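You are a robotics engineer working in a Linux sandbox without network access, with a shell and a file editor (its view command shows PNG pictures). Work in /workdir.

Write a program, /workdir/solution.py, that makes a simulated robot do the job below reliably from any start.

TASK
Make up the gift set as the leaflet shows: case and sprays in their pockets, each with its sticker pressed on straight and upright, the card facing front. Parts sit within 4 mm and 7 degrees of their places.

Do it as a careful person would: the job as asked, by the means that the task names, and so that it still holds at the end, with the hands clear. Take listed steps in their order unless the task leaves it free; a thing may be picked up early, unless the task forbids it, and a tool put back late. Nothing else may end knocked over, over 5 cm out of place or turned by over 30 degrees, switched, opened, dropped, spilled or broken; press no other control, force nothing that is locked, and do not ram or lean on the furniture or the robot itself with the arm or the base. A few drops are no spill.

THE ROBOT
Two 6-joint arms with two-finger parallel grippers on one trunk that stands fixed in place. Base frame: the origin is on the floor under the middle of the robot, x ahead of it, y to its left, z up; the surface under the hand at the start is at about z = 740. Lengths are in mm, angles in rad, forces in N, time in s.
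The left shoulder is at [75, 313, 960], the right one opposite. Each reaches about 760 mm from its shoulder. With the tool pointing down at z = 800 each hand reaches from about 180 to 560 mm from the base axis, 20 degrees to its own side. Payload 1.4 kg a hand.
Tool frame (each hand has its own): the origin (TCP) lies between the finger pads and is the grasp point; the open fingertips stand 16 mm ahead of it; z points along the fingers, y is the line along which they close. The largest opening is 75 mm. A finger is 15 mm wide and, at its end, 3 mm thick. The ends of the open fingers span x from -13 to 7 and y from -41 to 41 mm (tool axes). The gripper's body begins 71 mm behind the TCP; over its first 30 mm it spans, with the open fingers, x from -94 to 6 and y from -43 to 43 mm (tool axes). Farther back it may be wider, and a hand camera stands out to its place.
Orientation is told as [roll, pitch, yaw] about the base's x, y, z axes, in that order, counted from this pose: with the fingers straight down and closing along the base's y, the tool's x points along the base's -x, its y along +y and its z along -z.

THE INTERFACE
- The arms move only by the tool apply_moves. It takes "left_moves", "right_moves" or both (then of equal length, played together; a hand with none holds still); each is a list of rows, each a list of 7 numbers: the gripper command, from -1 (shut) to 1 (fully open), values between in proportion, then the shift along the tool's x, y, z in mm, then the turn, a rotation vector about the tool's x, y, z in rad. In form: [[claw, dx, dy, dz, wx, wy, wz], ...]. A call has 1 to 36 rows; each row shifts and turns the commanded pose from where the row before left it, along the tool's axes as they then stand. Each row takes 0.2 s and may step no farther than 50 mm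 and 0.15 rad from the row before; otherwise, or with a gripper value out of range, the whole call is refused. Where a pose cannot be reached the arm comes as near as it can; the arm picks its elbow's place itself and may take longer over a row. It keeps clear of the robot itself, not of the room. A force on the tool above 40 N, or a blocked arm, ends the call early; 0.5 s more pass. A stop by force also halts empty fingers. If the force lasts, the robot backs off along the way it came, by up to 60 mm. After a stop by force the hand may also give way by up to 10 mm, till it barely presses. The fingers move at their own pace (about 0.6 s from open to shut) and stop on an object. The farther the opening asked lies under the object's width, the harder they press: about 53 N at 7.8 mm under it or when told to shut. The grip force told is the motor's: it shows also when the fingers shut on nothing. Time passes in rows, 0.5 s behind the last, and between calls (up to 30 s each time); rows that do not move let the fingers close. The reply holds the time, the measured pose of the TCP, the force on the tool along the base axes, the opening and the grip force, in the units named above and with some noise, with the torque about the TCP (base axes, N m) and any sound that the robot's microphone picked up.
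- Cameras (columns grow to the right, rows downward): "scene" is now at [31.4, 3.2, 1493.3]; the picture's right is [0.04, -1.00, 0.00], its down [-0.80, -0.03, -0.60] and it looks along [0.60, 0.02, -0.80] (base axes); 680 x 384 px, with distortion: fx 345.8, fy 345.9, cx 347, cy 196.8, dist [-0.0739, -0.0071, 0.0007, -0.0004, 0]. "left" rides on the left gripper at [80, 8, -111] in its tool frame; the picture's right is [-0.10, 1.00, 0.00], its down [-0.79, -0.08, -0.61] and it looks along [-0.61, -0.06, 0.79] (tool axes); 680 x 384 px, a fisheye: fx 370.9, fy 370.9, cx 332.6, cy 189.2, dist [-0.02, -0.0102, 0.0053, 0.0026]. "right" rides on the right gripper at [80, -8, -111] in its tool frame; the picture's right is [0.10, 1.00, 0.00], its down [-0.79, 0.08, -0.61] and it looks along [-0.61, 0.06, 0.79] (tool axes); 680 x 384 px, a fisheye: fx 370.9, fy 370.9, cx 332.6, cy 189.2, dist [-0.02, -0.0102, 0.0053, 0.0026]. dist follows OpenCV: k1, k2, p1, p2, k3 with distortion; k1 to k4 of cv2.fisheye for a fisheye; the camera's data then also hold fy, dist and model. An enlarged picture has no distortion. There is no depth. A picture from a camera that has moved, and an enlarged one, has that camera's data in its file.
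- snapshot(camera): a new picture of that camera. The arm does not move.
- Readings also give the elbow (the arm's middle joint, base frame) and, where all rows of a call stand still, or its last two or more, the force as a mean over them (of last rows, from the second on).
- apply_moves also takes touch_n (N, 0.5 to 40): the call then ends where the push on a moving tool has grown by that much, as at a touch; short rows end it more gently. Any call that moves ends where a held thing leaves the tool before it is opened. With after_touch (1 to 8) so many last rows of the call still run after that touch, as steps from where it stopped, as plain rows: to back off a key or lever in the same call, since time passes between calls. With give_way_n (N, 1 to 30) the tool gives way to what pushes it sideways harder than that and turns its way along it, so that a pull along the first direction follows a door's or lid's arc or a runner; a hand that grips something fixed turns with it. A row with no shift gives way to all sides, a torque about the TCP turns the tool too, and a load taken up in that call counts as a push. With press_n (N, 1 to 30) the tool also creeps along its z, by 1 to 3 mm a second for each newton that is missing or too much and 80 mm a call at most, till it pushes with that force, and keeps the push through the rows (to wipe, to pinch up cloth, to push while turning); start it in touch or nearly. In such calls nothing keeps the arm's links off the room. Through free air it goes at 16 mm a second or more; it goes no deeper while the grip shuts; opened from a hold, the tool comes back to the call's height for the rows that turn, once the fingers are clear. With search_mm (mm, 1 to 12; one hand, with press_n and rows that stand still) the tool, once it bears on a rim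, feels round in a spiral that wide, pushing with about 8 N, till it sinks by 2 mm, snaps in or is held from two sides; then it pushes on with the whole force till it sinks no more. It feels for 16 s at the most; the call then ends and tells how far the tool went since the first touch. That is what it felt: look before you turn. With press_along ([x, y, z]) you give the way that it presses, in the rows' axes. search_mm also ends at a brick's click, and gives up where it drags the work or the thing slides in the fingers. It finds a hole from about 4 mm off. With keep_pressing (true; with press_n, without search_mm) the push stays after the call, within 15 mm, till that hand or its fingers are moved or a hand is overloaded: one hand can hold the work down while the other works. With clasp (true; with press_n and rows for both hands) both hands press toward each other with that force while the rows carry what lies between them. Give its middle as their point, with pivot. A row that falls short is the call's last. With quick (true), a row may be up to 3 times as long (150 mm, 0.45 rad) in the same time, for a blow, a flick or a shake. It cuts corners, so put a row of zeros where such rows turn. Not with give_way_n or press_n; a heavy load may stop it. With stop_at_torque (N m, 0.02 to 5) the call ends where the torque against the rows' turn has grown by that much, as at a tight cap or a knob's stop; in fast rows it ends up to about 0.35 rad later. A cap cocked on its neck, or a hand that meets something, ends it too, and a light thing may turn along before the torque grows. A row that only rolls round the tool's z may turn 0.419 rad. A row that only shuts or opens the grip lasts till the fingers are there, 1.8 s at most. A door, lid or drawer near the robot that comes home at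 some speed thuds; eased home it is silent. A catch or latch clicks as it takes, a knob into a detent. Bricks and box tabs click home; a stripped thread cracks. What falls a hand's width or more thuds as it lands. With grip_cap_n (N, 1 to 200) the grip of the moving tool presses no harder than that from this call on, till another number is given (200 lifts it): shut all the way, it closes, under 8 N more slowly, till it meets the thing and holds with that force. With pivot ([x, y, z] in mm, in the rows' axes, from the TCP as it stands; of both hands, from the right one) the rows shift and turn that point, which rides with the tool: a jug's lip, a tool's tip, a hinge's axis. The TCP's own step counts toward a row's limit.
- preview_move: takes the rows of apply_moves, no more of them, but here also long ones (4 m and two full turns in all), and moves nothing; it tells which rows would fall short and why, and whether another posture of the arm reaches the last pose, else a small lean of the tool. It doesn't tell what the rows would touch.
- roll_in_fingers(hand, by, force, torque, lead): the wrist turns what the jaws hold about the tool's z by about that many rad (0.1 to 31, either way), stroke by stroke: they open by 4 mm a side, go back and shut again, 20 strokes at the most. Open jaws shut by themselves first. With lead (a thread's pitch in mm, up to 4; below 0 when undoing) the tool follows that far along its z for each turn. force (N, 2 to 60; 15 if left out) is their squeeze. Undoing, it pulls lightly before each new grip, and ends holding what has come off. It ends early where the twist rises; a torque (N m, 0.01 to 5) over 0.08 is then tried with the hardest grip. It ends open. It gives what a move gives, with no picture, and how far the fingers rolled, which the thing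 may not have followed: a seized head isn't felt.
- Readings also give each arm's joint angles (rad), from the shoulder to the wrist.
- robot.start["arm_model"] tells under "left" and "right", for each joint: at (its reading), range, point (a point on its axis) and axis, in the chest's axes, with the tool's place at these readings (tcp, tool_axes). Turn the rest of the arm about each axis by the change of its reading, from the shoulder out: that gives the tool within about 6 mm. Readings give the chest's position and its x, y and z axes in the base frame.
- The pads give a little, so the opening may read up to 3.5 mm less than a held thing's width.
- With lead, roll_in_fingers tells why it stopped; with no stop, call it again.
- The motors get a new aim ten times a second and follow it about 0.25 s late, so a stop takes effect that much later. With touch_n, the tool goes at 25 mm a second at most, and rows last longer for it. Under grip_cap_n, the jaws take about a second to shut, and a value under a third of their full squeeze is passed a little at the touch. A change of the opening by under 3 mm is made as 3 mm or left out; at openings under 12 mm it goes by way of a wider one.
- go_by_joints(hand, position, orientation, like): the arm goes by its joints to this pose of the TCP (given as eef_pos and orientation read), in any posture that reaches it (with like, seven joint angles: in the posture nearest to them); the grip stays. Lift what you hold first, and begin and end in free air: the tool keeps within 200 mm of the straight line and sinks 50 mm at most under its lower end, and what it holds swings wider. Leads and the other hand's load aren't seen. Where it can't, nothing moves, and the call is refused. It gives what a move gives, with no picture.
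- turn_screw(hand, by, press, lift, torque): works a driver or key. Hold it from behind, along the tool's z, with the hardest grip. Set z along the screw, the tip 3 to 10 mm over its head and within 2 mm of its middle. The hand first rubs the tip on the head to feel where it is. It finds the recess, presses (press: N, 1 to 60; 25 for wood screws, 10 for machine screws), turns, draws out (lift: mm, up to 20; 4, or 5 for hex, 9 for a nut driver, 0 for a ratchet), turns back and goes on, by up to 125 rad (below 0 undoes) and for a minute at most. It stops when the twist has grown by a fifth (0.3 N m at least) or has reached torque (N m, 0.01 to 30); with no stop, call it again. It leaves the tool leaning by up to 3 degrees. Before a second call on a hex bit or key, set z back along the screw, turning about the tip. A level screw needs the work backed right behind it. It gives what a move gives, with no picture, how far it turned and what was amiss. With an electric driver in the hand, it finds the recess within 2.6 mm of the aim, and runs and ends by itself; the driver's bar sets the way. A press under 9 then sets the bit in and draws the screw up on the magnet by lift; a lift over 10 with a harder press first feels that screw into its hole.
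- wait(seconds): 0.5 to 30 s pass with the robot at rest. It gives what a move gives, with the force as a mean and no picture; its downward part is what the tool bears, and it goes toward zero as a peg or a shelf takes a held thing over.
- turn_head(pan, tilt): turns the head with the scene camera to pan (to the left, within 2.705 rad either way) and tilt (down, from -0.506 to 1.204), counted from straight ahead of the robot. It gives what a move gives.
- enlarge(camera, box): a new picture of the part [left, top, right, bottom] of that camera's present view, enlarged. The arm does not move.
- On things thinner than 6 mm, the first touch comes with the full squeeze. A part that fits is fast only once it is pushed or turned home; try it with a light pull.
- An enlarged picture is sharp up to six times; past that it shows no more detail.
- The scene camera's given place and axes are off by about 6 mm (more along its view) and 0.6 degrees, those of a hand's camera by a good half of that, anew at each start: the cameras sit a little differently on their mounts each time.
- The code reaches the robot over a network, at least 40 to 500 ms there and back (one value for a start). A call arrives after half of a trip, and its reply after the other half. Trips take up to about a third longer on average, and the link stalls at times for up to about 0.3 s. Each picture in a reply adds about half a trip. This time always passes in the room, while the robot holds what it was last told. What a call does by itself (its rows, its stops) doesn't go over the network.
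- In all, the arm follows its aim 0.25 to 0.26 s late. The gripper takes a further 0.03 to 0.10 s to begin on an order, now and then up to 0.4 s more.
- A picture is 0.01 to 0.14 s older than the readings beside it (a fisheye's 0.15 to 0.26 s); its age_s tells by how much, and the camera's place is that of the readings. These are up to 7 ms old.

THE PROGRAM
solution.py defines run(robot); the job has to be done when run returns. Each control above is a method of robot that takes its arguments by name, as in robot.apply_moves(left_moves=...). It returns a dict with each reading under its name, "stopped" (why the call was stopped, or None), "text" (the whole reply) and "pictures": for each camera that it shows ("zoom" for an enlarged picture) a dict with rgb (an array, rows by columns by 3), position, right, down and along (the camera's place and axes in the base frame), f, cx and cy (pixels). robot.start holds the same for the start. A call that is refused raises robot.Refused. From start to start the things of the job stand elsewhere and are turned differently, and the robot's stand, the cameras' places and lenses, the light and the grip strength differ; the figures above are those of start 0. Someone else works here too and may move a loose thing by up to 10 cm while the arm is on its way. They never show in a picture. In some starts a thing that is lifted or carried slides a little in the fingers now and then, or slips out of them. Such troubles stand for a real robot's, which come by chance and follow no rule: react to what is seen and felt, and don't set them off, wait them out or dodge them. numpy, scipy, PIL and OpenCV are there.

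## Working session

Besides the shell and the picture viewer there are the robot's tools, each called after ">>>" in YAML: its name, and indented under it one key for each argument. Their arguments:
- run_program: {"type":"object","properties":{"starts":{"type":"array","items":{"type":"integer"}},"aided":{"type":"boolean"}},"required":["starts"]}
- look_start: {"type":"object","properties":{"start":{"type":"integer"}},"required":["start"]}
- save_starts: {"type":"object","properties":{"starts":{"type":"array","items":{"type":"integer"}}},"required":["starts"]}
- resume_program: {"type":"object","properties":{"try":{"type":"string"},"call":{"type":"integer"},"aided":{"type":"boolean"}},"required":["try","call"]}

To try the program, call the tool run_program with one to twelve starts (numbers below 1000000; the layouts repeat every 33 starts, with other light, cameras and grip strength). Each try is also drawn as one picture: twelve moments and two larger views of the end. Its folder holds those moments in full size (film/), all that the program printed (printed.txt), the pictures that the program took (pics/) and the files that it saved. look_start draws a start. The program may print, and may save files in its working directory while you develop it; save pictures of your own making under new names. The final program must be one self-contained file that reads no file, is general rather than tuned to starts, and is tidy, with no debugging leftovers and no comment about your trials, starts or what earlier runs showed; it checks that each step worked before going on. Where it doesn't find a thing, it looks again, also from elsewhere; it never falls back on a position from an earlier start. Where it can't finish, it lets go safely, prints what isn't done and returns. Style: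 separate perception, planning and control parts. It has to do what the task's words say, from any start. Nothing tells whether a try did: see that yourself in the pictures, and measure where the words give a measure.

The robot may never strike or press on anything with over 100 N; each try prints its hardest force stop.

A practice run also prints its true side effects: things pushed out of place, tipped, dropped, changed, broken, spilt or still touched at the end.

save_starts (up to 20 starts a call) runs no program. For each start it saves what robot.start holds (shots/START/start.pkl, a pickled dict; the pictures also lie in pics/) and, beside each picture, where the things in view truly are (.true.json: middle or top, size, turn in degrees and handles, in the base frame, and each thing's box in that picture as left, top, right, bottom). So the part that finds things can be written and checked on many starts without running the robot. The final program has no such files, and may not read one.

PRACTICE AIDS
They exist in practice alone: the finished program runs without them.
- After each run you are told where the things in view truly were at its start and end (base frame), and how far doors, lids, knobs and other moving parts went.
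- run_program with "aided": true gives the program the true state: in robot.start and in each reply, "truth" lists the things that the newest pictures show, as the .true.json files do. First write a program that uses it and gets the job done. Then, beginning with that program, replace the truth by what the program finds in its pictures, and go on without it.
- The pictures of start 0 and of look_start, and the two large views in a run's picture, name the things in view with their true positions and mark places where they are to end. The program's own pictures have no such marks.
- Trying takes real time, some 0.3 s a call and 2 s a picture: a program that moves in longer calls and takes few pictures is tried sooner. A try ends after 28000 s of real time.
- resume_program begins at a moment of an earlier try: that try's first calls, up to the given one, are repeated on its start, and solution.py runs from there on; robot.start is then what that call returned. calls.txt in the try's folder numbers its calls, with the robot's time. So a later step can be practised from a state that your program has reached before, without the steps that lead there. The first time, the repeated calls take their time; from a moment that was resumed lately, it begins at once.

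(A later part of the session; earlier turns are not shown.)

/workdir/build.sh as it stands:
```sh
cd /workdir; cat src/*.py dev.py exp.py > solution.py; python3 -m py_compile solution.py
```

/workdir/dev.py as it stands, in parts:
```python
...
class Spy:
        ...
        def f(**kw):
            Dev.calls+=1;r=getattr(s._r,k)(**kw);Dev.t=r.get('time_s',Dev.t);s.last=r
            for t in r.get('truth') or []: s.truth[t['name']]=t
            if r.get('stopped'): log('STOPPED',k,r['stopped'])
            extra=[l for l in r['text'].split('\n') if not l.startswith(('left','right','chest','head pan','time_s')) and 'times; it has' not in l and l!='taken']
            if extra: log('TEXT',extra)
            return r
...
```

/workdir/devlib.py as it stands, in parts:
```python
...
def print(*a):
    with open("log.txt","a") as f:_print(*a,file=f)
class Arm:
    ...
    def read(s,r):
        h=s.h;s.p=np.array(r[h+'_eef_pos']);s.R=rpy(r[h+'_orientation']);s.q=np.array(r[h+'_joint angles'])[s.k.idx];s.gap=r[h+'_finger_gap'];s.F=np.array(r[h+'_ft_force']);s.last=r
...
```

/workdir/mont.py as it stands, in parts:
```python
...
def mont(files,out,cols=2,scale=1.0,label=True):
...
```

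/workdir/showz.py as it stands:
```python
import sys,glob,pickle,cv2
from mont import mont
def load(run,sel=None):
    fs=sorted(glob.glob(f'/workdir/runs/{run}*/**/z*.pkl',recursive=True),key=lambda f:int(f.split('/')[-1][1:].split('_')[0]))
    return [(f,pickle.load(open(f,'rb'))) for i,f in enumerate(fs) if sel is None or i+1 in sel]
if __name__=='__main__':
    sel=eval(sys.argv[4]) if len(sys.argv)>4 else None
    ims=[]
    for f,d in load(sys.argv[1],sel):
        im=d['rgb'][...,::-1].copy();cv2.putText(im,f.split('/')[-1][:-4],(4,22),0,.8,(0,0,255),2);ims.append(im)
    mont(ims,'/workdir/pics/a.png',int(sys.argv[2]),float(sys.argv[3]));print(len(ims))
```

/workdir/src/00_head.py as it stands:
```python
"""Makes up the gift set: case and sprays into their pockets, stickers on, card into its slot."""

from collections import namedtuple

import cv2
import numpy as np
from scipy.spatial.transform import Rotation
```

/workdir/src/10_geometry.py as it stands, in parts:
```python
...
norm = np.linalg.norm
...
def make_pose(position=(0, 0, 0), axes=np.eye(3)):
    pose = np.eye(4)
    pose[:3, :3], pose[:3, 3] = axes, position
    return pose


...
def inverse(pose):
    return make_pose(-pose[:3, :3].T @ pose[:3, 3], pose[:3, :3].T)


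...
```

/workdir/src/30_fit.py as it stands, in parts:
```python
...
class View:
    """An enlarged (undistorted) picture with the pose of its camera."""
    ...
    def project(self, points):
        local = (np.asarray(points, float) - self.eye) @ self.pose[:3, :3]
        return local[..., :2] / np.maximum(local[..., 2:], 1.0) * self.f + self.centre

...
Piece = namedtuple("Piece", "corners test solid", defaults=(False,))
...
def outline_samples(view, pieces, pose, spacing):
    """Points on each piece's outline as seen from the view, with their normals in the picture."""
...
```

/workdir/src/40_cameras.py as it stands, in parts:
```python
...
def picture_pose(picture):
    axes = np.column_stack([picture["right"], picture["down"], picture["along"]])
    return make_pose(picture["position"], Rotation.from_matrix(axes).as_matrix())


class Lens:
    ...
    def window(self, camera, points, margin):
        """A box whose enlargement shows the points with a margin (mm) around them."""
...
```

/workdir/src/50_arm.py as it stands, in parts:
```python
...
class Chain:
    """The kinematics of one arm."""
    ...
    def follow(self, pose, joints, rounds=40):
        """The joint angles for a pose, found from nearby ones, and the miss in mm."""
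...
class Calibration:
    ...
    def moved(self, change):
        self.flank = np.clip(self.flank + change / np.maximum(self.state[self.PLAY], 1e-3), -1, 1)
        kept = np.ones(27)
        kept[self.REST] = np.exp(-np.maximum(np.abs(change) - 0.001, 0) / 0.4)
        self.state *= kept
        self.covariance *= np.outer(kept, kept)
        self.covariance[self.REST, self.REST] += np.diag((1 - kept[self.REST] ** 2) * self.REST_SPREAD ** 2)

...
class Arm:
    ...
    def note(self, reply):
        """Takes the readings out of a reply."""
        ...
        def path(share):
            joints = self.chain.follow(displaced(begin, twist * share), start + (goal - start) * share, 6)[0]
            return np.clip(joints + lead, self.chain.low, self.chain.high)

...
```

```bash
cd /workdir; cat src/40_cameras.py src/50_arm.py
```

```text
# ---------------------------------------------------------------------------
# Perception: the cameras
# ---------------------------------------------------------------------------

def picture_pose(picture):
    axes = np.column_stack([picture["right"], picture["down"], picture["along"]])
    return make_pose(picture["position"], Rotation.from_matrix(axes).as_matrix())


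class Lens:
    """Tells which part of a camera's picture to enlarge."""

    def __init__(self, picture):
        self.size = np.array(np.shape(picture["rgb"])[1::-1])
        self.focal = np.array([picture["f"], picture.get("fy", picture["f"])])
        self.centre = np.array([picture["cx"], picture["cy"]])
        self.bend = picture.get("dist", [0, 0])[:2]
        self.fisheye = picture.get("model") == "fisheye"

    def pixels(self, slopes):
        slope = norm(slopes, axis=-1, keepdims=True) + 1e-9
        radius = np.arctan(slope) if self.fisheye else np.minimum(slope, 1.4)
        radius = radius * (1 + self.bend[0] * radius ** 2 + self.bend[1] * radius ** 4)
        return slopes / slope * radius * self.focal + self.centre

    def window(self, camera, points, margin):
        """A box whose enlargement shows the points with a margin (mm) around them."""
        local = transform(inverse(camera), points)
        depth = np.maximum(local[:, 2:], 30.0)
        low = np.clip(((local[:, :2] - margin) / depth).min(0), -1.15, 1.0)
        high = np.clip(((local[:, :2] + margin) / depth).max(0), low + 0.12, 1.15)
        if self.fisheye:
            middle, half = (low + high) / 2, (high - low).max() / 2
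            middle[1] = np.clip(middle[1], -0.45, 0.45)
            half = np.array([half, min(half, 0.52 - abs(middle[1]))])
            low, high = middle - half, middle + half
        low, high = self.pixels(np.array([low, high]))
        low = np.clip(low, 0, self.size - 20)
        return [int(value) for value in (*low, *np.clip(high, low + 12, self.size))]


def darker_inside(inside, outside):
    return ramp(outside.sum(-1) / (inside.sum(-1) + 10), 1.15, 1.5)


class HandCamera:
    """The camera on a hand. Its pictures are placed by the hand's calibrated pose."""

    def __init__(self, robot, arm):
        self.robot, self.arm = robot, arm
        picture = robot.start["pictures"][arm.side]
        self.lens = Lens(picture)
        self.mount = inverse(arm.read_pose) @ picture_pose(picture)

    @property
    def pose(self):
        return self.arm.pose @ self.mount

    def look(self, points, margin=15.0):
        """A picture of these points, taken with the arm at rest."""
        for _ in range(3):
            before = self.arm.read_pose[:3, 3]
            reply = self.robot.enlarge(camera=self.arm.side, box=self.lens.window(self.pose, points, margin))
            self.arm.note(reply)
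            if norm(self.arm.read_pose[:3, 3] - before) < 0.6:
                break
            self.arm.note(self.robot.wait(seconds=0.5))
        view = View(reply["pictures"]["zoom"], self.pose)
        for body in gripper_bodies(self.arm.gap):
            view.hide(transform(self.arm.pose, body))
        return view

    def find_mount(self):
        """Finds how the camera sits on the hand, from the outline of the open fingers."""
        fingers = [finger_sections(self.arm.gap, side) for side in (-1, 1)]
        view = self.look(transform(self.arm.pose, np.vstack([finger[0] for finger in fingers])), 35.0)
        view.pose, view.hidden = self.mount, []
        view.hide(np.array([[x, y, -35] for x in (-90, 12) for y in (-90, 90)], float))
        pieces = [Piece(np.vstack(part), darker_inside, True) for finger in fingers for part in (finger[:3], finger[2:4])]
        freedom = [np.concatenate([axis * 4.0, [0, 0, 0]]) for axis in (X, Y, Z)]
        freedom += [turn_about(axis * 0.004, view.eye, np.zeros(3)) for axis in (X, Y, Z)]
        fit = fit_outline([view], pieces, np.eye(4), freedom, 1.0)
        if fit.support > 0.5:
            self.mount = inverse(fit.pose) @ self.mount
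        return fit.support > 0.5

    def fit_landmark(self, view, pieces, pose, least_support=0.6):
        """Corrects the arm's calibration by a thing whose pose is known. Returns whether it could."""
        arm, origin = self.arm, pose[:3, 3]
        fit = fit_outline([view], pieces, pose, np.linalg.cholesky(arm.calibration.doubt(arm.joints, origin)).T * 1.3)
        if fit.support < least_support or fit.seen < 0.2:
            return False
        arm.calibration.correct(arm.joints, origin, -difference(fit.pose, pose), fit.covariance)
        view.pose = self.pose
        return True


class HeadCamera:
    """The camera on the head."""

    def __init__(self, robot):
        self.robot = robot
        self.lens = Lens(robot.start["pictures"]["scene"])
        self.turn(0.0, 0.95)

    def turn(self, pan, tilt):
        self.robot.turn_head(pan=pan, tilt=tilt)
        self.robot.wait(seconds=0.5)
        self.pose = picture_pose(self.robot.snapshot(camera="scene")["pictures"]["scene"])

    def look(self, points, margin=15.0):
        reply = self.robot.enlarge(camera="scene", box=self.lens.window(self.pose, points, margin))
        return View(reply["pictures"]["zoom"], self.pose)


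# ---------------------------------------------------------------------------
# Control: kinematics, what the readings miss, and moving an arm
# ---------------------------------------------------------------------------

class Trouble(Exception):
    """A step did not work."""


class Chain:
    """The kinematics of one arm."""

    USED = [0, 1, 3, 4, 5, 6]
    POSTURES = [[0.0, 0.7, 1.7, 0.7, 1.57, 0.0], [0.4, 1.0, 1.5, 0.0, 1.57, 1.5], [0.4, 1.0, 1.5, 0.0, 1.57, -1.5]]
    LEAST_ELBOW = 0.35

    def __init__(self, model, chest):
        self.home = np.array(model["at"])[self.USED]
        self.low, self.high = np.array(model["range"])[self.USED].T
        self.low[2] = max(self.low[2], self.LEAST_ELBOW)
        self.points = np.array(model["point"])[self.USED] + chest
        self.axes = np.array([unit(axis) for axis in np.array(model["axis"])[self.USED]])
        axes = Rotation.from_matrix(np.array(model["tool_axes"]).T).as_matrix()
        self.tool = make_pose(np.array(model["tcp"]) + chest, axes)

    def frames(self, joints):
        """The tool's pose, and a point and the direction of each joint's axis."""
        turned, shift = np.eye(3), np.zeros(3)
        points, axes = np.empty((6, 3)), np.empty((6, 3))
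        for i, angle in enumerate(joints - self.home):
            points[i], axes[i] = turned @ self.points[i] + shift, turned @ self.axes[i]
            turned = turned @ rotation(self.axes[i] * angle)
            shift = points[i] - turned @ self.points[i]
        return make_pose(shift, turned) @ self.tool, points, axes

    def pose(self, joints):
        return self.frames(joints)[0]

    def jacobian(self, joints, point=None):
        pose, points, axes = self.frames(joints)
        return np.vstack([np.cross(axes, (pose[:3, 3] if point is None else point) - points).T, axes.T])

    def follow(self, pose, joints, rounds=40):
        """The joint angles for a pose, found from nearby ones, and the miss in mm."""
        weights = np.array([1, 1, 1, 200, 200, 200.0])
        for _ in range(rounds):
            now, points, axes = self.frames(joints)
            turn = cv2.Rodrigues(pose[:3, :3] @ now[:3, :3].T)[0].ravel()
            miss = np.concatenate([pose[:3, 3] - now[:3, 3], turn]) * weights
            if norm(miss) < 0.03:
                break
            jacobian = np.vstack([np.cross(axes, now[:3, 3] - points).T, axes.T]) * weights[:, None]
            step = np.linalg.solve(jacobian.T @ jacobian + 25 * np.eye(6), jacobian.T @ miss)
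            joints = np.clip(joints + step * min(1, 0.4 / np.abs(step).max()), self.low, self.high)
        return joints, norm(miss)

    def solve(self, pose):
        """The joint angles for a pose, or None if it is out of reach."""
        for posture in self.POSTURES:
            joints, miss = self.follow(pose, np.array(posture), 25)
            if miss < 0.5:
                return joints
        return None

    def leeway(self, joints):
        return min((joints - self.low).min(), (self.high - joints).min())

    def loads(self, joints):
        """The torque of the arm's own weight on each joint, less its usual value (N m)."""
        pose, points, axes = self.frames(joints)
        places = np.vstack([points[2:], transform(pose, [-35, 0, -85])])
        masses = np.array([1.3, 0.65, 0.4, 0.4, 0.7])
        torques = [axes[i] @ np.cross(masses[max(i - 1, 0):] @ (places[max(i - 1, 0):] - points[i]), -Z)
                   for i in range(6)]
        return np.array(torques) * 0.00981 - [0, 9.0, 5.8, 0.8, 0, 0]


class Calibration:
    """A Kalman filter for how the true arm differs from its readings: by an offset, a play
    and a sag in each joint, a rest that changes as the joint moves, and a shift of the whole."""

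    OFFSET, PLAY, SAG, REST, SHIFT = slice(0, 6), slice(6, 12), slice(12, 18), slice(18, 24), slice(24, 27)
    USUAL_PLAY = np.array([5.0, 1.0, 1.0, 2.5, 2.7, 5.0]) * 1e-3
    REST_SPREAD = np.array([2.5, 2.0, 2.5, 4.0, 4.0, 4.0]) * 1e-3

    def __init__(self, chain):
        self.chain = chain
        self.state = np.zeros(27)
        self.state[self.PLAY] = self.USUAL_PLAY
        self.state[self.SAG] = np.array([0, 0.7, 0.7, 7, 7, 0]) * 1e-3
        spread = np.concatenate([np.array([15, 15, 15, 32, 32, 32, 2, 0.7, 0.7, 1.5, 1, 3, 0.1, 0.7, 1.5, 4, 8, 0.1]) * 1e-3,
                                 self.REST_SPREAD, [9.0, 7.0, 1.0]])
        self.covariance = np.diag(spread ** 2)
        self.flank = np.zeros(6)

    def moved(self, change):
        self.flank = np.clip(self.flank + change / np.maximum(self.state[self.PLAY], 1e-3), -1, 1)
        kept = np.ones(27)
        kept[self.REST] = np.exp(-np.maximum(np.abs(change) - 0.001, 0) / 0.4)
        self.state *= kept
        self.covariance *= np.outer(kept, kept)
        self.covariance[self.REST, self.REST] += np.diag((1 - kept[self.REST] ** 2) * self.REST_SPREAD ** 2)

    def effects(self, joints, flank):
        """The matrix that turns the state into joint errors."""
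        return np.hstack([np.eye(6), -np.diag(flank), np.diag(self.chain.loads(joints)), np.eye(6), np.zeros((6, 3))])

    def true_joints(self, joints):
        return joints + self.effects(joints, self.flank) @ self.state

    def pose(self, joints):
        return shifted(self.chain.pose(self.true_joints(joints)), self.state[self.SHIFT])

    def joints_for(self, pose, joints):
        """The readings at which the tool truly has the pose, coming from the given ones."""
        now = self.true_joints(joints)
        pose = shifted(pose, -self.state[self.SHIFT])
        goal, miss = self.chain.follow(pose, now)
        if miss > 3:
            goal = self.chain.solve(pose)
        if goal is None:
            raise Trouble("a pose is out of reach")
        flank = np.where(np.abs(goal - now) > 0.0015, np.sign(goal - now), self.flank)
        return goal - self.effects(goal, flank) @ self.state

    def sensitivity(self, joints, point):
        """How the state moves the hand, as a twist about the point."""
        point = point - self.state[self.SHIFT]
        matrix = self.chain.jacobian(self.true_joints(joints), point) @ self.effects(joints, self.flank)
        matrix[:3, self.SHIFT] = np.eye(3)
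        return matrix

    def doubt(self, joints, point):
        """The covariance of the hand's pose, as a twist about the point."""
        matrix = self.sensitivity(joints, point)
        return matrix @ self.covariance @ matrix.T + np.diag([0.2] * 3 + [0.002] * 3) ** 2

    def correct(self, joints, point, twist, covariance):
        """Takes in a fit that began from `doubt` and found the hand off by this twist."""
        doubt = self.doubt(joints, point)
        gain = self.covariance @ self.sensitivity(joints, point).T @ np.linalg.inv(doubt)
        self.state += gain @ twist
        self.covariance -= gain @ (doubt - covariance) @ gain.T


class Arm:
    """Moves one arm to true poses, allowing for the friction in its joints."""

    DEAD_BAND = np.array([3, 24, 3, 3, 8, 6]) * 1e-3
    MOST_LEAD = np.array([25, 50, 60, 60, 35, 30]) * 1e-3

    def __init__(self, robot, side):
        self.robot, self.side = robot, side
        self.sign = 1 if side == "left" else -1
        self.chain = Chain(robot.start["arm_model"][side], np.array(robot.start["chest position"]))
        self.calibration = Calibration(self.chain)
        self.joints = None
        self.note(robot.start)
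        self.claw = 1.0
        self.forget_aim()

    def note(self, reply):
        """Takes the readings out of a reply."""
        axes = Rotation.from_euler("xyz", reply[self.side + "_orientation"]).as_matrix() @ TOOL_DOWN
        self.read_pose = make_pose(reply[self.side + "_eef_pos"], axes)
        angles = np.array(reply[self.side + "_joint angles"])[Chain.USED]
        joints = self.chain.follow(self.read_pose, angles, 3)[0]
        if self.joints is not None:
            self.calibration.moved(joints - self.joints)
        self.joints = joints
        self.gap = reply[self.side + "_finger_gap"]
        self.force = np.array(reply[self.side + "_ft_force"])

    def forget_aim(self):
        self.aim = self.joints.copy()
        self.heading = np.zeros(6)
        self.moving_lead = np.zeros(6)

    @property
    def pose(self):
        return self.calibration.pose(self.joints)

    def send(self, aims, **options):
        """Plays joint aims, one a row. Returns why the robot stopped early, or None."""
        for first in range(0, len(aims), 36):
            before, rows = self.chain.pose(self.aim), []
            for aim in aims[first:first + 36]:
                pose = self.chain.pose(aim)
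                step = inverse(before) @ pose
                rows.append([self.claw, *step[:3, 3].tolist(), *rotation_vector(step[:3, :3]).tolist()])
                before = pose
            start = self.joints
            reply = self.robot.apply_moves(**{self.side + "_moves": rows}, **options)
            self.note(reply)
            if reply["stopped"] or "press_n" in options:
                self.forget_aim()
                return reply["stopped"]
            self.aim = aim
            moved = np.abs(self.joints - start) > 0.0025
            self.heading[moved] = np.sign(self.joints - start)[moved]
            self.moving_lead[moved] = (self.aim - self.joints)[moved]
        return None

    def lead_for(self, change):
        """How far each joint's aim must lie beyond its goal to overcome the friction."""
        lead = self.aim - self.joints
        way = np.where(np.abs(change) > 0.001, np.sign(change), 0)
        needed = self.moving_lead + (way - self.heading) * self.DEAD_BAND / 2
        lead = np.where(way * (needed - lead) > 0, needed, lead)
        return np.clip(lead, -self.MOST_LEAD, self.MOST_LEAD)

    def eased(self, path, speed):
        """Aims along a path (a function from 0 to 1) that begins and ends gently; speed in mm a row."""
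        count = 1
        while True:
            shares = np.arange(1, count + 1) / count
            aims = [path(share) for share in 0.6 * shares + 0.2 * (1 - np.cos(np.pi * shares))]
            poses = [self.chain.pose(aim) for aim in [self.aim] + aims]
            steps = np.array([difference(b, a) for a, b in zip(poses, poses[1:])])
            excess = max(norm(steps[1:, :3], axis=1).max(initial=0) / speed, norm(steps[0, :3]) / (speed + 12),
                         norm(steps[:, 3:], axis=1).max() / 0.14)
            if excess <= 1 or count > 200:
                return aims
            count = max(count + 1, int(count * excess))

    def swing(self, pose, speed=32.0):
        """Goes to a pose by the joints."""
        start, goal = self.aim, self.calibration.joints_for(pose, self.joints)
        goal = np.clip(goal + np.sign(goal - self.joints) * self.DEAD_BAND / 2, self.chain.low, self.chain.high)
        return self.send(self.eased(lambda share: start + (goal - start) * share, speed))

    def move(self, pose, speed=20.0, **options):
        """Goes to a pose in a straight line."""
        goal = self.calibration.joints_for(pose, self.joints)
        start, begin = self.joints, self.chain.pose(self.joints)
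        twist = difference(self.chain.pose(goal), begin)
        lead = self.lead_for(goal - start)

        def path(share):
            joints = self.chain.follow(displaced(begin, twist * share), start + (goal - start) * share, 6)[0]
            return np.clip(joints + lead, self.chain.low, self.chain.high)

        return self.send(self.eased(path, speed), **options)

    def nudge(self, pose):
        """One correction toward a near pose. The sticky shoulder is left out of small ones."""
        change = self.calibration.joints_for(pose, self.joints) - self.joints
        if abs(change[1]) < 0.008:
            jacobian = self.chain.jacobian(self.joints) * np.array([1, 1, 1, 60, 60, 60])[:, None]
            change = np.insert(np.linalg.lstsq(np.delete(jacobian, 1, 1), jacobian @ change, rcond=None)[0], 1, 0)
        start = self.aim
        goal = np.clip(self.joints + 0.8 * change + self.lead_for(change), self.chain.low, self.chain.high)
        return self.send(self.eased(lambda share: start + (goal - start) * share, 10.0))

    def miss(self, pose, tolerance):
        """The distance from a pose as a share of the tolerance (mm along x, y, z)."""
        twist = difference(pose, self.pose)
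        return max(norm(twist[:3] / tolerance), norm(twist[3:]) / rad(1.5), abs(twist[5]) / rad(0.7))

    def settle(self, pose, tolerance=(0.8, 0.8, 1.2), tries=8):
        """Corrects the pose till it is within the tolerance. Returns whether it is."""
        for _ in range(tries):
            if self.miss(pose, tolerance) <= 1 or self.nudge(pose):
                break
        return self.miss(pose, tolerance) <= 1

    def glide(self, pose, stride=10.0):
        """A straight line in short stretches, each begun from where the arm has truly got to."""
        begin = self.pose
        twist = difference(pose, begin)
        count = int(np.ceil(max(norm(twist[:3]), 60 * norm(twist[3:])) / stride))
        for done in range(1, count + 1):
            stopped = self.move(displaced(begin, twist * done / count), speed=6.0)
            if stopped:
                return stopped
        return None

    def grip(self, opening, force=200.0):
        """Sets the fingers' opening in mm, and the most they may press."""
        self.claw = float(np.clip(2 * opening / FULL_OPENING - 1, -1, 1))
        return self.send([self.aim] * 3, grip_cap_n=force)
```

```bash
cd /workdir; cat dev.py exp.py; cat t1.py; cat mont.py
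```

```text
# ---- dev hooks (not part of the final program)
import pickle,os,time,sys
np.set_printoptions(precision=2,suppress=True,linewidth=200)
class Dev: n=0;calls=0;t=0;robot=None;tag=''
def log(*a):
    with open('log.txt','a') as f: print('[%d %.0fs]'%(Dev.calls,Dev.t),*a,file=f)
def fmt(T): return '%s rpy%s'%(T[:3,3].round(1),np.degrees(Rotation.from_matrix(T[:3,:3]).as_euler('xyz')).round(1))
def tw(e): return '%s %sdeg'%(e[:3].round(1),np.degrees(e[3:]).round(1))
class Spy:
    def __init__(s,r): s._r=r;s.start=r.start;s.Refused=r.Refused;Dev.robot=s;s.truth={}
    def __getattr__(s,k):
        def f(**kw):
            Dev.calls+=1;r=getattr(s._r,k)(**kw);Dev.t=r.get('time_s',Dev.t);s.last=r
            for t in r.get('truth') or []: s.truth[t['name']]=t
            if r.get('stopped'): log('STOPPED',k,r['stopped'])
            extra=[l for l in r['text'].split('\n') if not l.startswith(('left','right','chest','head pan','time_s')) and 'times; it has' not in l and l!='taken']
            if extra: log('TEXT',extra)
            return r
        return f
_vi=View.__init__
def _view_init(s,p,pose):
    _vi(s,p,pose);Dev.n+=1;s.n=Dev.n
    cv2.imwrite('v%03d.png'%Dev.n,np.asarray(p['rgb'])[...,::-1])
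    fr=sys._getframe(2);log('view',Dev.n,fr.f_code.co_name,Dev.tag)
    pickle.dump(dict(f=p['f'],cx=p['cx'],cy=p['cy'],pose=pose,truth=dict(Dev.robot.truth)),open('v%03d.pkl'%Dev.n,'wb'))
View.__init__=_view_init
_fo=fit_outline
def fit_outline(views,pieces,pose,freedom,spacing=2.0):
    F=_fo(views,pieces,pose,freedom,spacing);Dev.k=getattr(Dev,'k',0)+1
    log(' fit',Dev.k,sys._getframe(1).f_code.co_name,'v',[v.n for v in views],'sup %.2f seen %.2f'%(F.support,F.seen),'d',tw(difference(F.pose,pose)),'->',fmt(F.pose))
    pickle.dump(dict(views=[(v.n,v.pose,v.hidden) for v in views],pieces=[(p.corners,getattr(p.test,'__name__',''),p.solid) for p in pieces],pose=pose,freedom=freedom,spacing=spacing,fit=tuple(F)),open('f%03d.pkl'%Dev.k,'wb'))
    return F
class _P(pickle.Pickler):
    def persistent_id(s,o): return 'robot' if isinstance(o,Spy) else ('G:'+o.__name__ if (isinstance(o,type) or callable(o)) and getattr(o,'__name__',None) in globals() and globals()[o.__name__] is o and getattr(o,'__module__','')==__name__ else None)
class _U(pickle.Unpickler):
    def persistent_load(s,i): return Dev.robot if i=='robot' else globals()[i[2:]]
def checkpoint(name,obj):
    _P(open('cp_%s.pkl'%name,'wb')).dump((Dev.calls,obj));log('CHECKPOINT',name,'call',Dev.calls)
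def restore(run,name):
    Dev.calls,obj=_U(open('/workdir/runs/%s/cp_%s.pkl'%(run,name),'rb')).load();return obj
def warmth(c): return np.log((c[...,0]+10)/(c[...,2]+10))
def rim(i,o): return ramp(i[...,2]/(o[...,2]+5),1.25,1.6)*ramp(warmth(i),.5,.35)*(.55+.45*ramp(warmth(o)-warmth(i),.05,.2))
def slot(i,o): return .5*ramp(o[...,2]/(i[...,2]+5),1.0,1.15)*ramp(warmth(i),.45,.3)
BOX=[Piece(at_height(rounded_rectangle(154,232),0),rim),Piece(at_height(rounded_rectangle(4,163)+[62.5,0],-1),slot)]
B0=make_pose([500,5,772]);BP=transform(B0,BOX[0].corners)
def down(p,yaw=0,pitch=0): return make_pose(p,rotation(Z*rad(yaw))@rotation(-Y*rad(pitch))@TOOL_DOWN)
def pinch(p,th): return make_pose(p,axes_from([np.cos(rad(th)),0,-np.sin(rad(th))],-Z))
def run(robot):
    robot=Spy(robot);L=Arm(robot,'left');R=Arm(robot,'right');CL=HandCamera(robot,L);CR=HandCamera(robot,R);H=HeadCamera(robot)
    for a,c in ((L,CL),(R,CR)):
        a.swing(down([250,a.sign*430,900]));log('mount',c.find_mount())
        for P in (down([400,a.sign*130,920],-a.sign*35),down([420,a.sign*40,880],0,20)):
            a.swing(P);c.fit_landmark(c.look(BP,20),BOX,B0);log(a.calibration.state[:6]*1000)
        for P in (down([450,a.sign*20,850],0,25),down([455,a.sign*24,846],0,25),down([452,a.sign*20,830],0,25),down([440,-a.sign*70,850],0,35)):
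            a.move(P);log('moved',tw(difference(a.pose,P)));n=Dev.calls;ok=a.settle(P);log('settled',ok,Dev.calls-n,tw(difference(a.pose,P)))
            c.fit_landmark(c.look(BP,10),BOX,B0)
        a.move(down([430,a.sign*20,900],0,25))
        a.swing(down([300,a.sign*350,920]))
    checkpoint('cal',(L,R,CL,CR,H))
for f in ('00_head','10_geometry','30_fit'): exec(open(f'/workdir/src/{f}.py').read())
from showz import load
from mont import mont
import time
np.set_printoptions(precision=2,suppress=True,linewidth=160)
def campose(d): return make_pose(d['position'],Rotation.from_matrix(np.c_[d['right'],d['down'],d['along']]).as_matrix())
def warmth(c): return np.log((c[...,0]+10)/(c[...,2]+10))
def rim(i,o): return ramp(warmth(o)-warmth(i),.08,.25)*ramp(i[...,2]/(o[...,2]+5),1.2,1.5)*ramp(warmth(i),.5,.35)
def camfree(v,o,s,a): return [np.r_[e*s,0,0,0] for e in np.eye(3)]+[turn_about(e*a,v.eye,o) for e in np.eye(3)]
def ortho(v,pose,xr,yr,z,s):
    A,B=np.meshgrid(np.arange(xr[1],xr[0],-1/s),np.arange(yr[1],yr[0],-1/s),indexing='ij')
    return v.colours(v.project(transform(pose,np.stack([A,B,np.full_like(A,z)],-1))))[...,::-1].astype(np.uint8)
BOX=[Piece(at_height(rounded_rectangle(154,232),0),rim)]
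B0=make_pose([500,5,772])
def locate(d,s=10,a=3):
    v=View(d,campose(d));F=fit_outline([v],BOX,B0,camfree(v,B0[:3,3],s,rad(a)))
    v.pose=B0@inverse(F.pose)@v.pose
    return v,F
def finger_sections(gap,side,S=((16,-5,6,2.5),(-10,-26,7,7),(-50,-65,7,23),(-72,-94,8,23))):
    return [np.array([[x,side*(gap/2+y),z] for x in(a,b) for y in(0,t)]) for z,a,b,t in S]
def gripper_bodies(gap):
    B=[np.array([[x,y,z] for x in(-94,9) for y in(-41,41) for z in(-61,-90)])]
    for s in(-1,1):
        F=finger_sections(gap,s);B+=[np.vstack(p) for p in zip(F,F[1:])]
    return B
def handview(d):
    v=View(d,campose(d))
    if 'hand' in d:
        T=make_pose(d['p'],d['R'])
        for b in gripper_bodies(d['gap']): v.hide(transform(T,b))
    return v
def draw(v,pieces,pose,col=(0,0,255),im=None,sp=2.):
    im=np.ascontiguousarray(v.rgb[...,::-1].astype(np.uint8)) if im is None else im
    for h in v.hidden: cv2.polylines(im,[h.clip(-5e3,5e3).astype(np.int32)],True,(0,200,0),1)
    for P,N in outline_samples(v,pieces,pose,sp):
        for u in v.project(P):
            if abs(u).max()<2000: cv2.circle(im,tuple((u*8).astype(int)),8,col,-1,cv2.LINE_AA,3)
    return im
def locate(d,s=10,a=3):
    v=handview(d);F=fit_outline([v],BOX,B0,camfree(v,B0[:3,3],s,rad(a)))
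    v.pose=B0@inverse(F.pose)@v.pose
    return v,F
def rim(i,o): return ramp(i[...,2]/(o[...,2]+5),1.25,1.6)*ramp(warmth(i),.5,.35)*(.55+.45*ramp(warmth(o)-warmth(i),.05,.2))
def slot(i,o): return .5*ramp(o[...,2]/(i[...,2]+5),1.0,1.15)*ramp(warmth(i),.45,.3)
BOX=[Piece(at_height(rounded_rectangle(154,232),0),rim),Piece(at_height(rounded_rectangle(4,163)+[62.5,0],-1),slot)]
import sys,cv2,numpy as np
def mont(files,out,cols=2,scale=1.0,label=True):
    ims=[]
    for f in files:
        im=cv2.imread(f) if isinstance(f,str) else f.copy()
        if scale!=1: im=cv2.resize(im,None,fx=scale,fy=scale,interpolation=cv2.INTER_AREA if scale<1 else cv2.INTER_CUBIC)
        if label and isinstance(f,str): cv2.putText(im,'/'.join(f.split('/')[-3:]).replace('/pics',''),(3,12),cv2.FONT_HERSHEY_SIMPLEX,0.42,(0,0,255),1)
        ims.append(im)
    h=max(i.shape[0] for i in ims);w=max(i.shape[1] for i in ims)
    rows=(len(ims)+cols-1)//cols
    M=np.zeros((rows*h,cols*w,3),np.uint8)
    for k,i in enumerate(ims):
        M[k//cols*h:k//cols*h+i.shape[0],k%cols*w:k%cols*w+i.shape[1]]=i
    cv2.imwrite(out,M)
if __name__=='__main__':
    mont(sys.argv[4:],sys.argv[1],int(sys.argv[2]),float(sys.argv[3]))
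```

```bash
cd /workdir; python3 - <<'E'
s=open('src/40_cameras.py').read()
s=s.replace('''        self.mount = inverse(arm.read_pose) @ picture_pose(picture)
''','''        self.given_mount = self.mount = inverse(arm.read_pose) @ picture_pose(picture)
''')
s=s.replace('''            reply = self.robot.enlarge(camera=self.arm.side, box=self.lens.window(self.pose, points, margin))
            self.arm.note(reply)
            if norm(self.arm.read_pose[:3, 3] - before) < 0.6:
                break
            self.arm.note(self.robot.wait(seconds=0.5))
        view = View(reply["pictures"]["zoom"], self.pose)
''','''            box = self.lens.window(self.pose, points, margin)
            picture = self.robot.enlarge(camera=self.arm.side, box=box)["pictures"]["zoom"]
            self.arm.note_pose(picture_pose(picture) @ inverse(self.given_mount))
            if norm(self.arm.read_pose[:3, 3] - before) < 1.0:
                break
        view = View(picture, self.pose)
''')
open('src/40_cameras.py','w').write(s)
s=open('src/50_arm.py').read()
s=s.replace('''        self.read_pose = make_pose(reply[self.side + "_eef_pos"], axes)
        angles = np.array(reply[self.side + "_joint angles"])[Chain.USED]
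        joints = self.chain.follow(self.read_pose, angles, 3)[0]
        if self.joints is not None:
            self.calibration.moved(joints - self.joints)
        self.joints = joints
        self.gap = reply[self.side + "_finger_gap"]
        self.force = np.array(reply[self.side + "_ft_force"])
''','''        angles = np.array(reply[self.side + "_joint angles"])[Chain.USED]
        self.note_pose(make_pose(reply[self.side + "_eef_pos"], axes), angles)
        self.gap = reply[self.side + "_finger_gap"]
        self.force = np.array(reply[self.side + "_ft_force"])

    def note_pose(self, pose, near=None):
        joints = self.chain.follow(pose, self.joints if near is None else near, 4)[0]
        if self.joints is not None:
            self.calibration.moved(joints - self.joints)
        self.read_pose, self.joints = pose, joints
''')
open('src/50_arm.py','w').write(s)
E
sh build.sh; ls runs; python3 - <<'E'
import pickle
d=pickle.load(open('/workdir/runs/006_start1/'+[f for f in __import__('os').listdir('/workdir/runs/006_start1') if f.startswith('z')][0],'rb')) if __import__('os').path.exists('/workdir/runs/006_start1') else None
print(d and {k:v for k,v in d.items() if k!='rgb'})
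E
```

```text
002_start0
003_start0
004_start0
005_start0
006_start0
006_start4
006_start9
007_start4
008_start9
None
```

>>> run_program:
  starts: [9]
  aided: true

```text
start 9: the program ran to its end; ended at 74 s after 65 calls; force stops 0; side effects: none; picture: runs/009_start9/film.png
truly, at the start (base frame, mm): yellow mask case middle [490.0, 192.0, 759.0], turned -88.0 degrees; pink pocket spray middle [499.0, 347.0, 765.0], turned -95.0 degrees; blue pocket spray middle [496.0, 269.0, 765.0], turned -86.0 degrees; navy sticker middle [556.0, -260.0, 814.0], turned -90.0 degrees; green sticker middle [543.0, -320.0, 814.0], turned -90.0 degrees; orange sticker middle [543.0, -200.0, 814.0], turned -90.0 degrees; yellow greeting card middle [628.0, 290.0, 811.0], turned -90.0 degrees; pen pot middle [-15.0, 630.0, 799.0], turned 180.0 degrees; sticker peel block middle [572.0, -260.0, 781.0], turned -90.0 degrees
truly, at the end (base frame, mm): yellow mask case middle [490.0, 192.0, 759.0], turned -88.0 degrees; pink pocket spray middle [499.0, 347.0, 765.0], turned -95.0 degrees; blue pocket spray middle [496.0, 269.0, 765.0], turned -86.0 degrees; navy sticker middle [556.0, -260.0, 814.0], turned -90.0 degrees; green sticker middle [543.0, -320.0, 814.0], turned -90.0 degrees; orange sticker middle [543.0, -200.0, 814.0], turned -90.0 degrees; yellow greeting card middle [628.0, 290.0, 811.0], turned -90.0 degrees; sticker peel block middle [572.0, -260.0, 781.0], turned -90.0 degrees; gift box middle [500.0, 5.0, 760.0], turned -90.0 degrees; pen pot middle [-15.0, 630.0, 799.0], turned 180.0 degrees
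```

```bash
cd /workdir; cat runs/009_start9/log.txt; cat > showf.py <<'E'
# showf.py RUN cols scale [fit numbers]: draws fits of a run into pics/a.png
import sys,glob,pickle,os
exec(open('/workdir/src/00_head.py').read())
for f in ('10_geometry','20_models','30_fit'): exec(open(f'/workdir/src/{f}.py').read())
from mont import mont
def loadview(run,n):
    d=pickle.load(open(f'{run}/v{n:03d}.pkl','rb'));d['rgb']=cv2.imread(f'{run}/v{n:03d}.png')[...,::-1]
    v=View(d,d['pose']);v.raw=np.ascontiguousarray(d['rgb'][...,::-1]);v.truth=d['truth'];v.n=n;return v
def draw(v,pieces,pose,col=(0,0,255),im=None,sp=2.):
    im=v.raw.copy() if im is None else im
    for h in v.hidden: cv2.polylines(im,[h.clip(-5e3,5e3).astype(np.int32)],True,(0,200,0),1)
    for P,N in outline_samples(v,pieces,pose,sp):
        for u in v.project(P):
            if abs(u).max()<2000: cv2.circle(im,tuple(int(x) for x in u*8),8,col,-1,cv2.LINE_AA,3)
    return im
def rundir(r): return sorted(glob.glob(f'/workdir/runs/{r}*'))[0]
def sel(s,alls):
    if not s: return alls
    o=[]
    for p in s.split(','):
        if '-' in p: a,b=p.split('-');o+=[k for k in alls if int(a)<=k<=int(b)]
        else: o.append(int(p))
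    return o
if __name__=='__main__':
    run=rundir(sys.argv[1]);ims=[];arg=sys.argv[4] if len(sys.argv)>4 else ''
    if arg.startswith('v'):
        for n in sel(arg[1:],sorted(int(f[-7:-4]) for f in glob.glob(run+'/v*.png'))):
            im=cv2.imread(f'{run}/v{n:03d}.png');cv2.putText(im,f'v{n}',(4,24),0,.8,(0,0,255),2);ims.append(im)
    else:
      for k in sel(arg,sorted(int(f[-7:-4]) for f in glob.glob(run+'/f*.pkl'))):
        d=pickle.load(open(f'{run}/f{k:03d}.pkl','rb'));P=[Piece(c,None,s) for c,_,s in d['pieces']]
        for n,pose,hid in d['views']:
            v=loadview(run,n);v.pose=pose;v.hidden=hid
            im=draw(v,P,d['pose'],(255,120,0),sp=5.);im=draw(v,P,d['fit'][0],im=im,sp=2.5)
            cv2.putText(im,f'f{k} v{n} {d["fit"][1]:.2f}',(4,24),0,.8,(0,0,255),2);ims.append(im)
    mont(ims,'/workdir/pics/a.png',int(sys.argv[2]),float(sys.argv[3]))
E
python3 showf.py 009 4 0.6
```

```text
[5 5s] view 1 find_mount 
[5 5s]  fit 1 find_mount v [1] sup 0.99 seen 0.31 d [0.2 0.1 0.4] [0.3 0.  0.2]deg -> [0.2 0.1 0.4] rpy[0.3 0.  0.2]
[5 5s] mount True
[7 8s] view 2 run 
[7 8s]  fit 2 fit_landmark v [2] sup 0.93 seen 0.73 d [3.  0.8 0.4] [-1.7  1.2  2.6]deg -> [503.    5.8 772.4] rpy[-1.7  1.2  2.6]
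[7 8s] [ 12.31  -2.08  -1.27  -0.65  35.58 -31.17]
[9 11s] view 3 run 
[9 11s]  fit 3 fit_landmark v [3] sup 0.97 seen 0.87 d [-1.4 -1.6  0.7] [-0.4  0.3  0.1]deg -> [498.6   3.4 772.7] rpy[-0.4  0.3  0.1]
[9 11s] [  2.05  -0.87  -0.85  -4.75  38.25 -44.14]
[10 13s] moved [-4.1  4.  -2.3] [0.4 0.8 0.2]deg
[16 18s] settled True 6 [ 0.3  0.6 -0.4] [-0.1 -0.2  0.2]deg
[17 18s] view 4 run 
[17 18s]  fit 4 fit_landmark v [4] sup 0.92 seen 0.90 d [ 0.2 -1.2  0.5] [-0.1 -0.3  0.2]deg -> [500.2   3.8 772.5] rpy[-0.1 -0.3  0.2]
[18 20s] moved [-0.1  0.8  2.2] [-0.   0.   0.3]deg
[20 22s] settled True 2 [ 0.7 -0.3  0.1] [-0.3 -0.2 -0. ]deg
[21 22s] view 5 run 
[21 22s]  fit 5 fit_landmark v [5] sup 0.90 seen 0.91 d [-0.7  0.  -0.5] [0.1 0.  0.1]deg -> [499.3   5.  771.5] rpy[0.1 0.  0.1]
[22 23s] moved [ 1.3  4.  -1.8] [ 0.2  0.2 -0.1]deg
[25 26s] settled True 3 [ 0.5 -0.4  0.5] [0.4 0.1 0. ]deg
[26 26s] view 6 run 
[26 26s]  fit 6 fit_landmark v [6] sup 0.86 seen 0.85 d [1.1 0.6 0.6] [ 0.1 -0.2  0. ]deg -> [501.1   5.6 772.6] rpy[ 0.1 -0.2  0. ]
[27 28s] moved [-0.8  0.4  1.1] [-0.4  0.1  0.3]deg
[32 33s] settled True 5 [ 0.2 -0.2  0.9] [0.  0.1 0. ]deg
[33 33s] view 7 run 
[33 33s]  fit 7 fit_landmark v [7] sup 0.85 seen 0.97 d [-0.6 -0.5  0.1] [-0.2  0.2  0.1]deg -> [499.4   4.5 772.1] rpy[-0.2  0.2  0.1]
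[37 40s] view 8 find_mount 
[37 40s]  fit 8 find_mount v [8] sup 1.00 seen 0.26 d [-0.8 -1.4 -7.2] [-0.4 -0.1 -0.2]deg -> [-0.8 -1.4 -7.2] rpy[-0.4 -0.1 -0.2]
[37 40s] mount True
[39 45s] view 9 run 
[39 45s]  fit 9 fit_landmark v [9] sup 1.00 seen 0.77 d [ 3.3 13.9  8.9] [ 2.6 -2.1  0.9]deg -> [503.3  18.9 780.9] rpy[ 2.6 -2.1  0.8]
[39 45s] [-1.81  3.02  1.64 46.66 22.93 13.46]
[41 47s] view 10 run 
[41 47s]  fit 10 fit_landmark v [10] sup 0.87 seen 0.92 d [0.8 1.2 2.5] [ 0.4 -0.1 -0.2]deg -> [500.8   6.2 774.5] rpy[ 0.4 -0.1 -0.2]
[41 47s] [-10.17   6.14   1.19  44.31  24.     2.51]
[42 49s] moved [-4.1 -1.9 -2.4] [-0.5  0.9 -0. ]deg
[44 51s] settled True 2 [-0.3  0.5 -0.1] [ 0.1 -0.1 -0.1]deg
[45 51s] view 11 run 
[45 51s]  fit 11 fit_landmark v [11] sup 0.92 seen 0.93 d [-0.8 -0.5 -1. ] [-0.   0.1 -0.4]deg -> [499.2   4.5 771. ] rpy[-0.   0.1 -0.4]
[46 52s] moved [-1.8  4.   2.2] [-0.  -0.2  0.3]deg
[54 60s] settled False 8 [ 0.1 -0.7  1. ] [-0.3  0.3 -0. ]deg
[55 60s] view 12 run 
[55 60s]  fit 12 fit_landmark v [12] sup 0.94 seen 0.92 d [-1.   1.2 -0.2] [-0.1 -0.1  0.1]deg -> [499.    6.2 771.8] rpy[-0.1 -0.1  0.1]
[56 61s] moved [ 3.3 -1.1  3.6] [ 0.4 -0.3 -0.1]deg
[57 62s] settled True 1 [-0.4  0.  -0.3] [ 0.2 -0.1  0.2]deg
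[58 62s] view 13 run 
[58 62s]  fit 13 fit_landmark v [13] sup 0.86 seen 0.87 d [0.4 0.7 0.7] [ 0.1 -0.1 -0.1]deg -> [500.4   5.7 772.7] rpy[ 0.1 -0.1 -0.1]
[59 64s] moved [-1.5  0.2 -2.6] [ 0.3  0.1 -0.1]deg
[62 67s] settled True 3 [0.  0.7 0.5] [-0.  -0.1  0. ]deg
[63 67s] view 14 run 
[63 67s]  fit 14 fit_landmark v [14] sup 0.84 seen 0.95 d [1.5 1.2 0.8] [ 0.3  0.  -0.2]deg -> [501.5   6.2 772.8] rpy[ 0.3  0.  -0.2]
[65 74s] CHECKPOINT cal call 65
```

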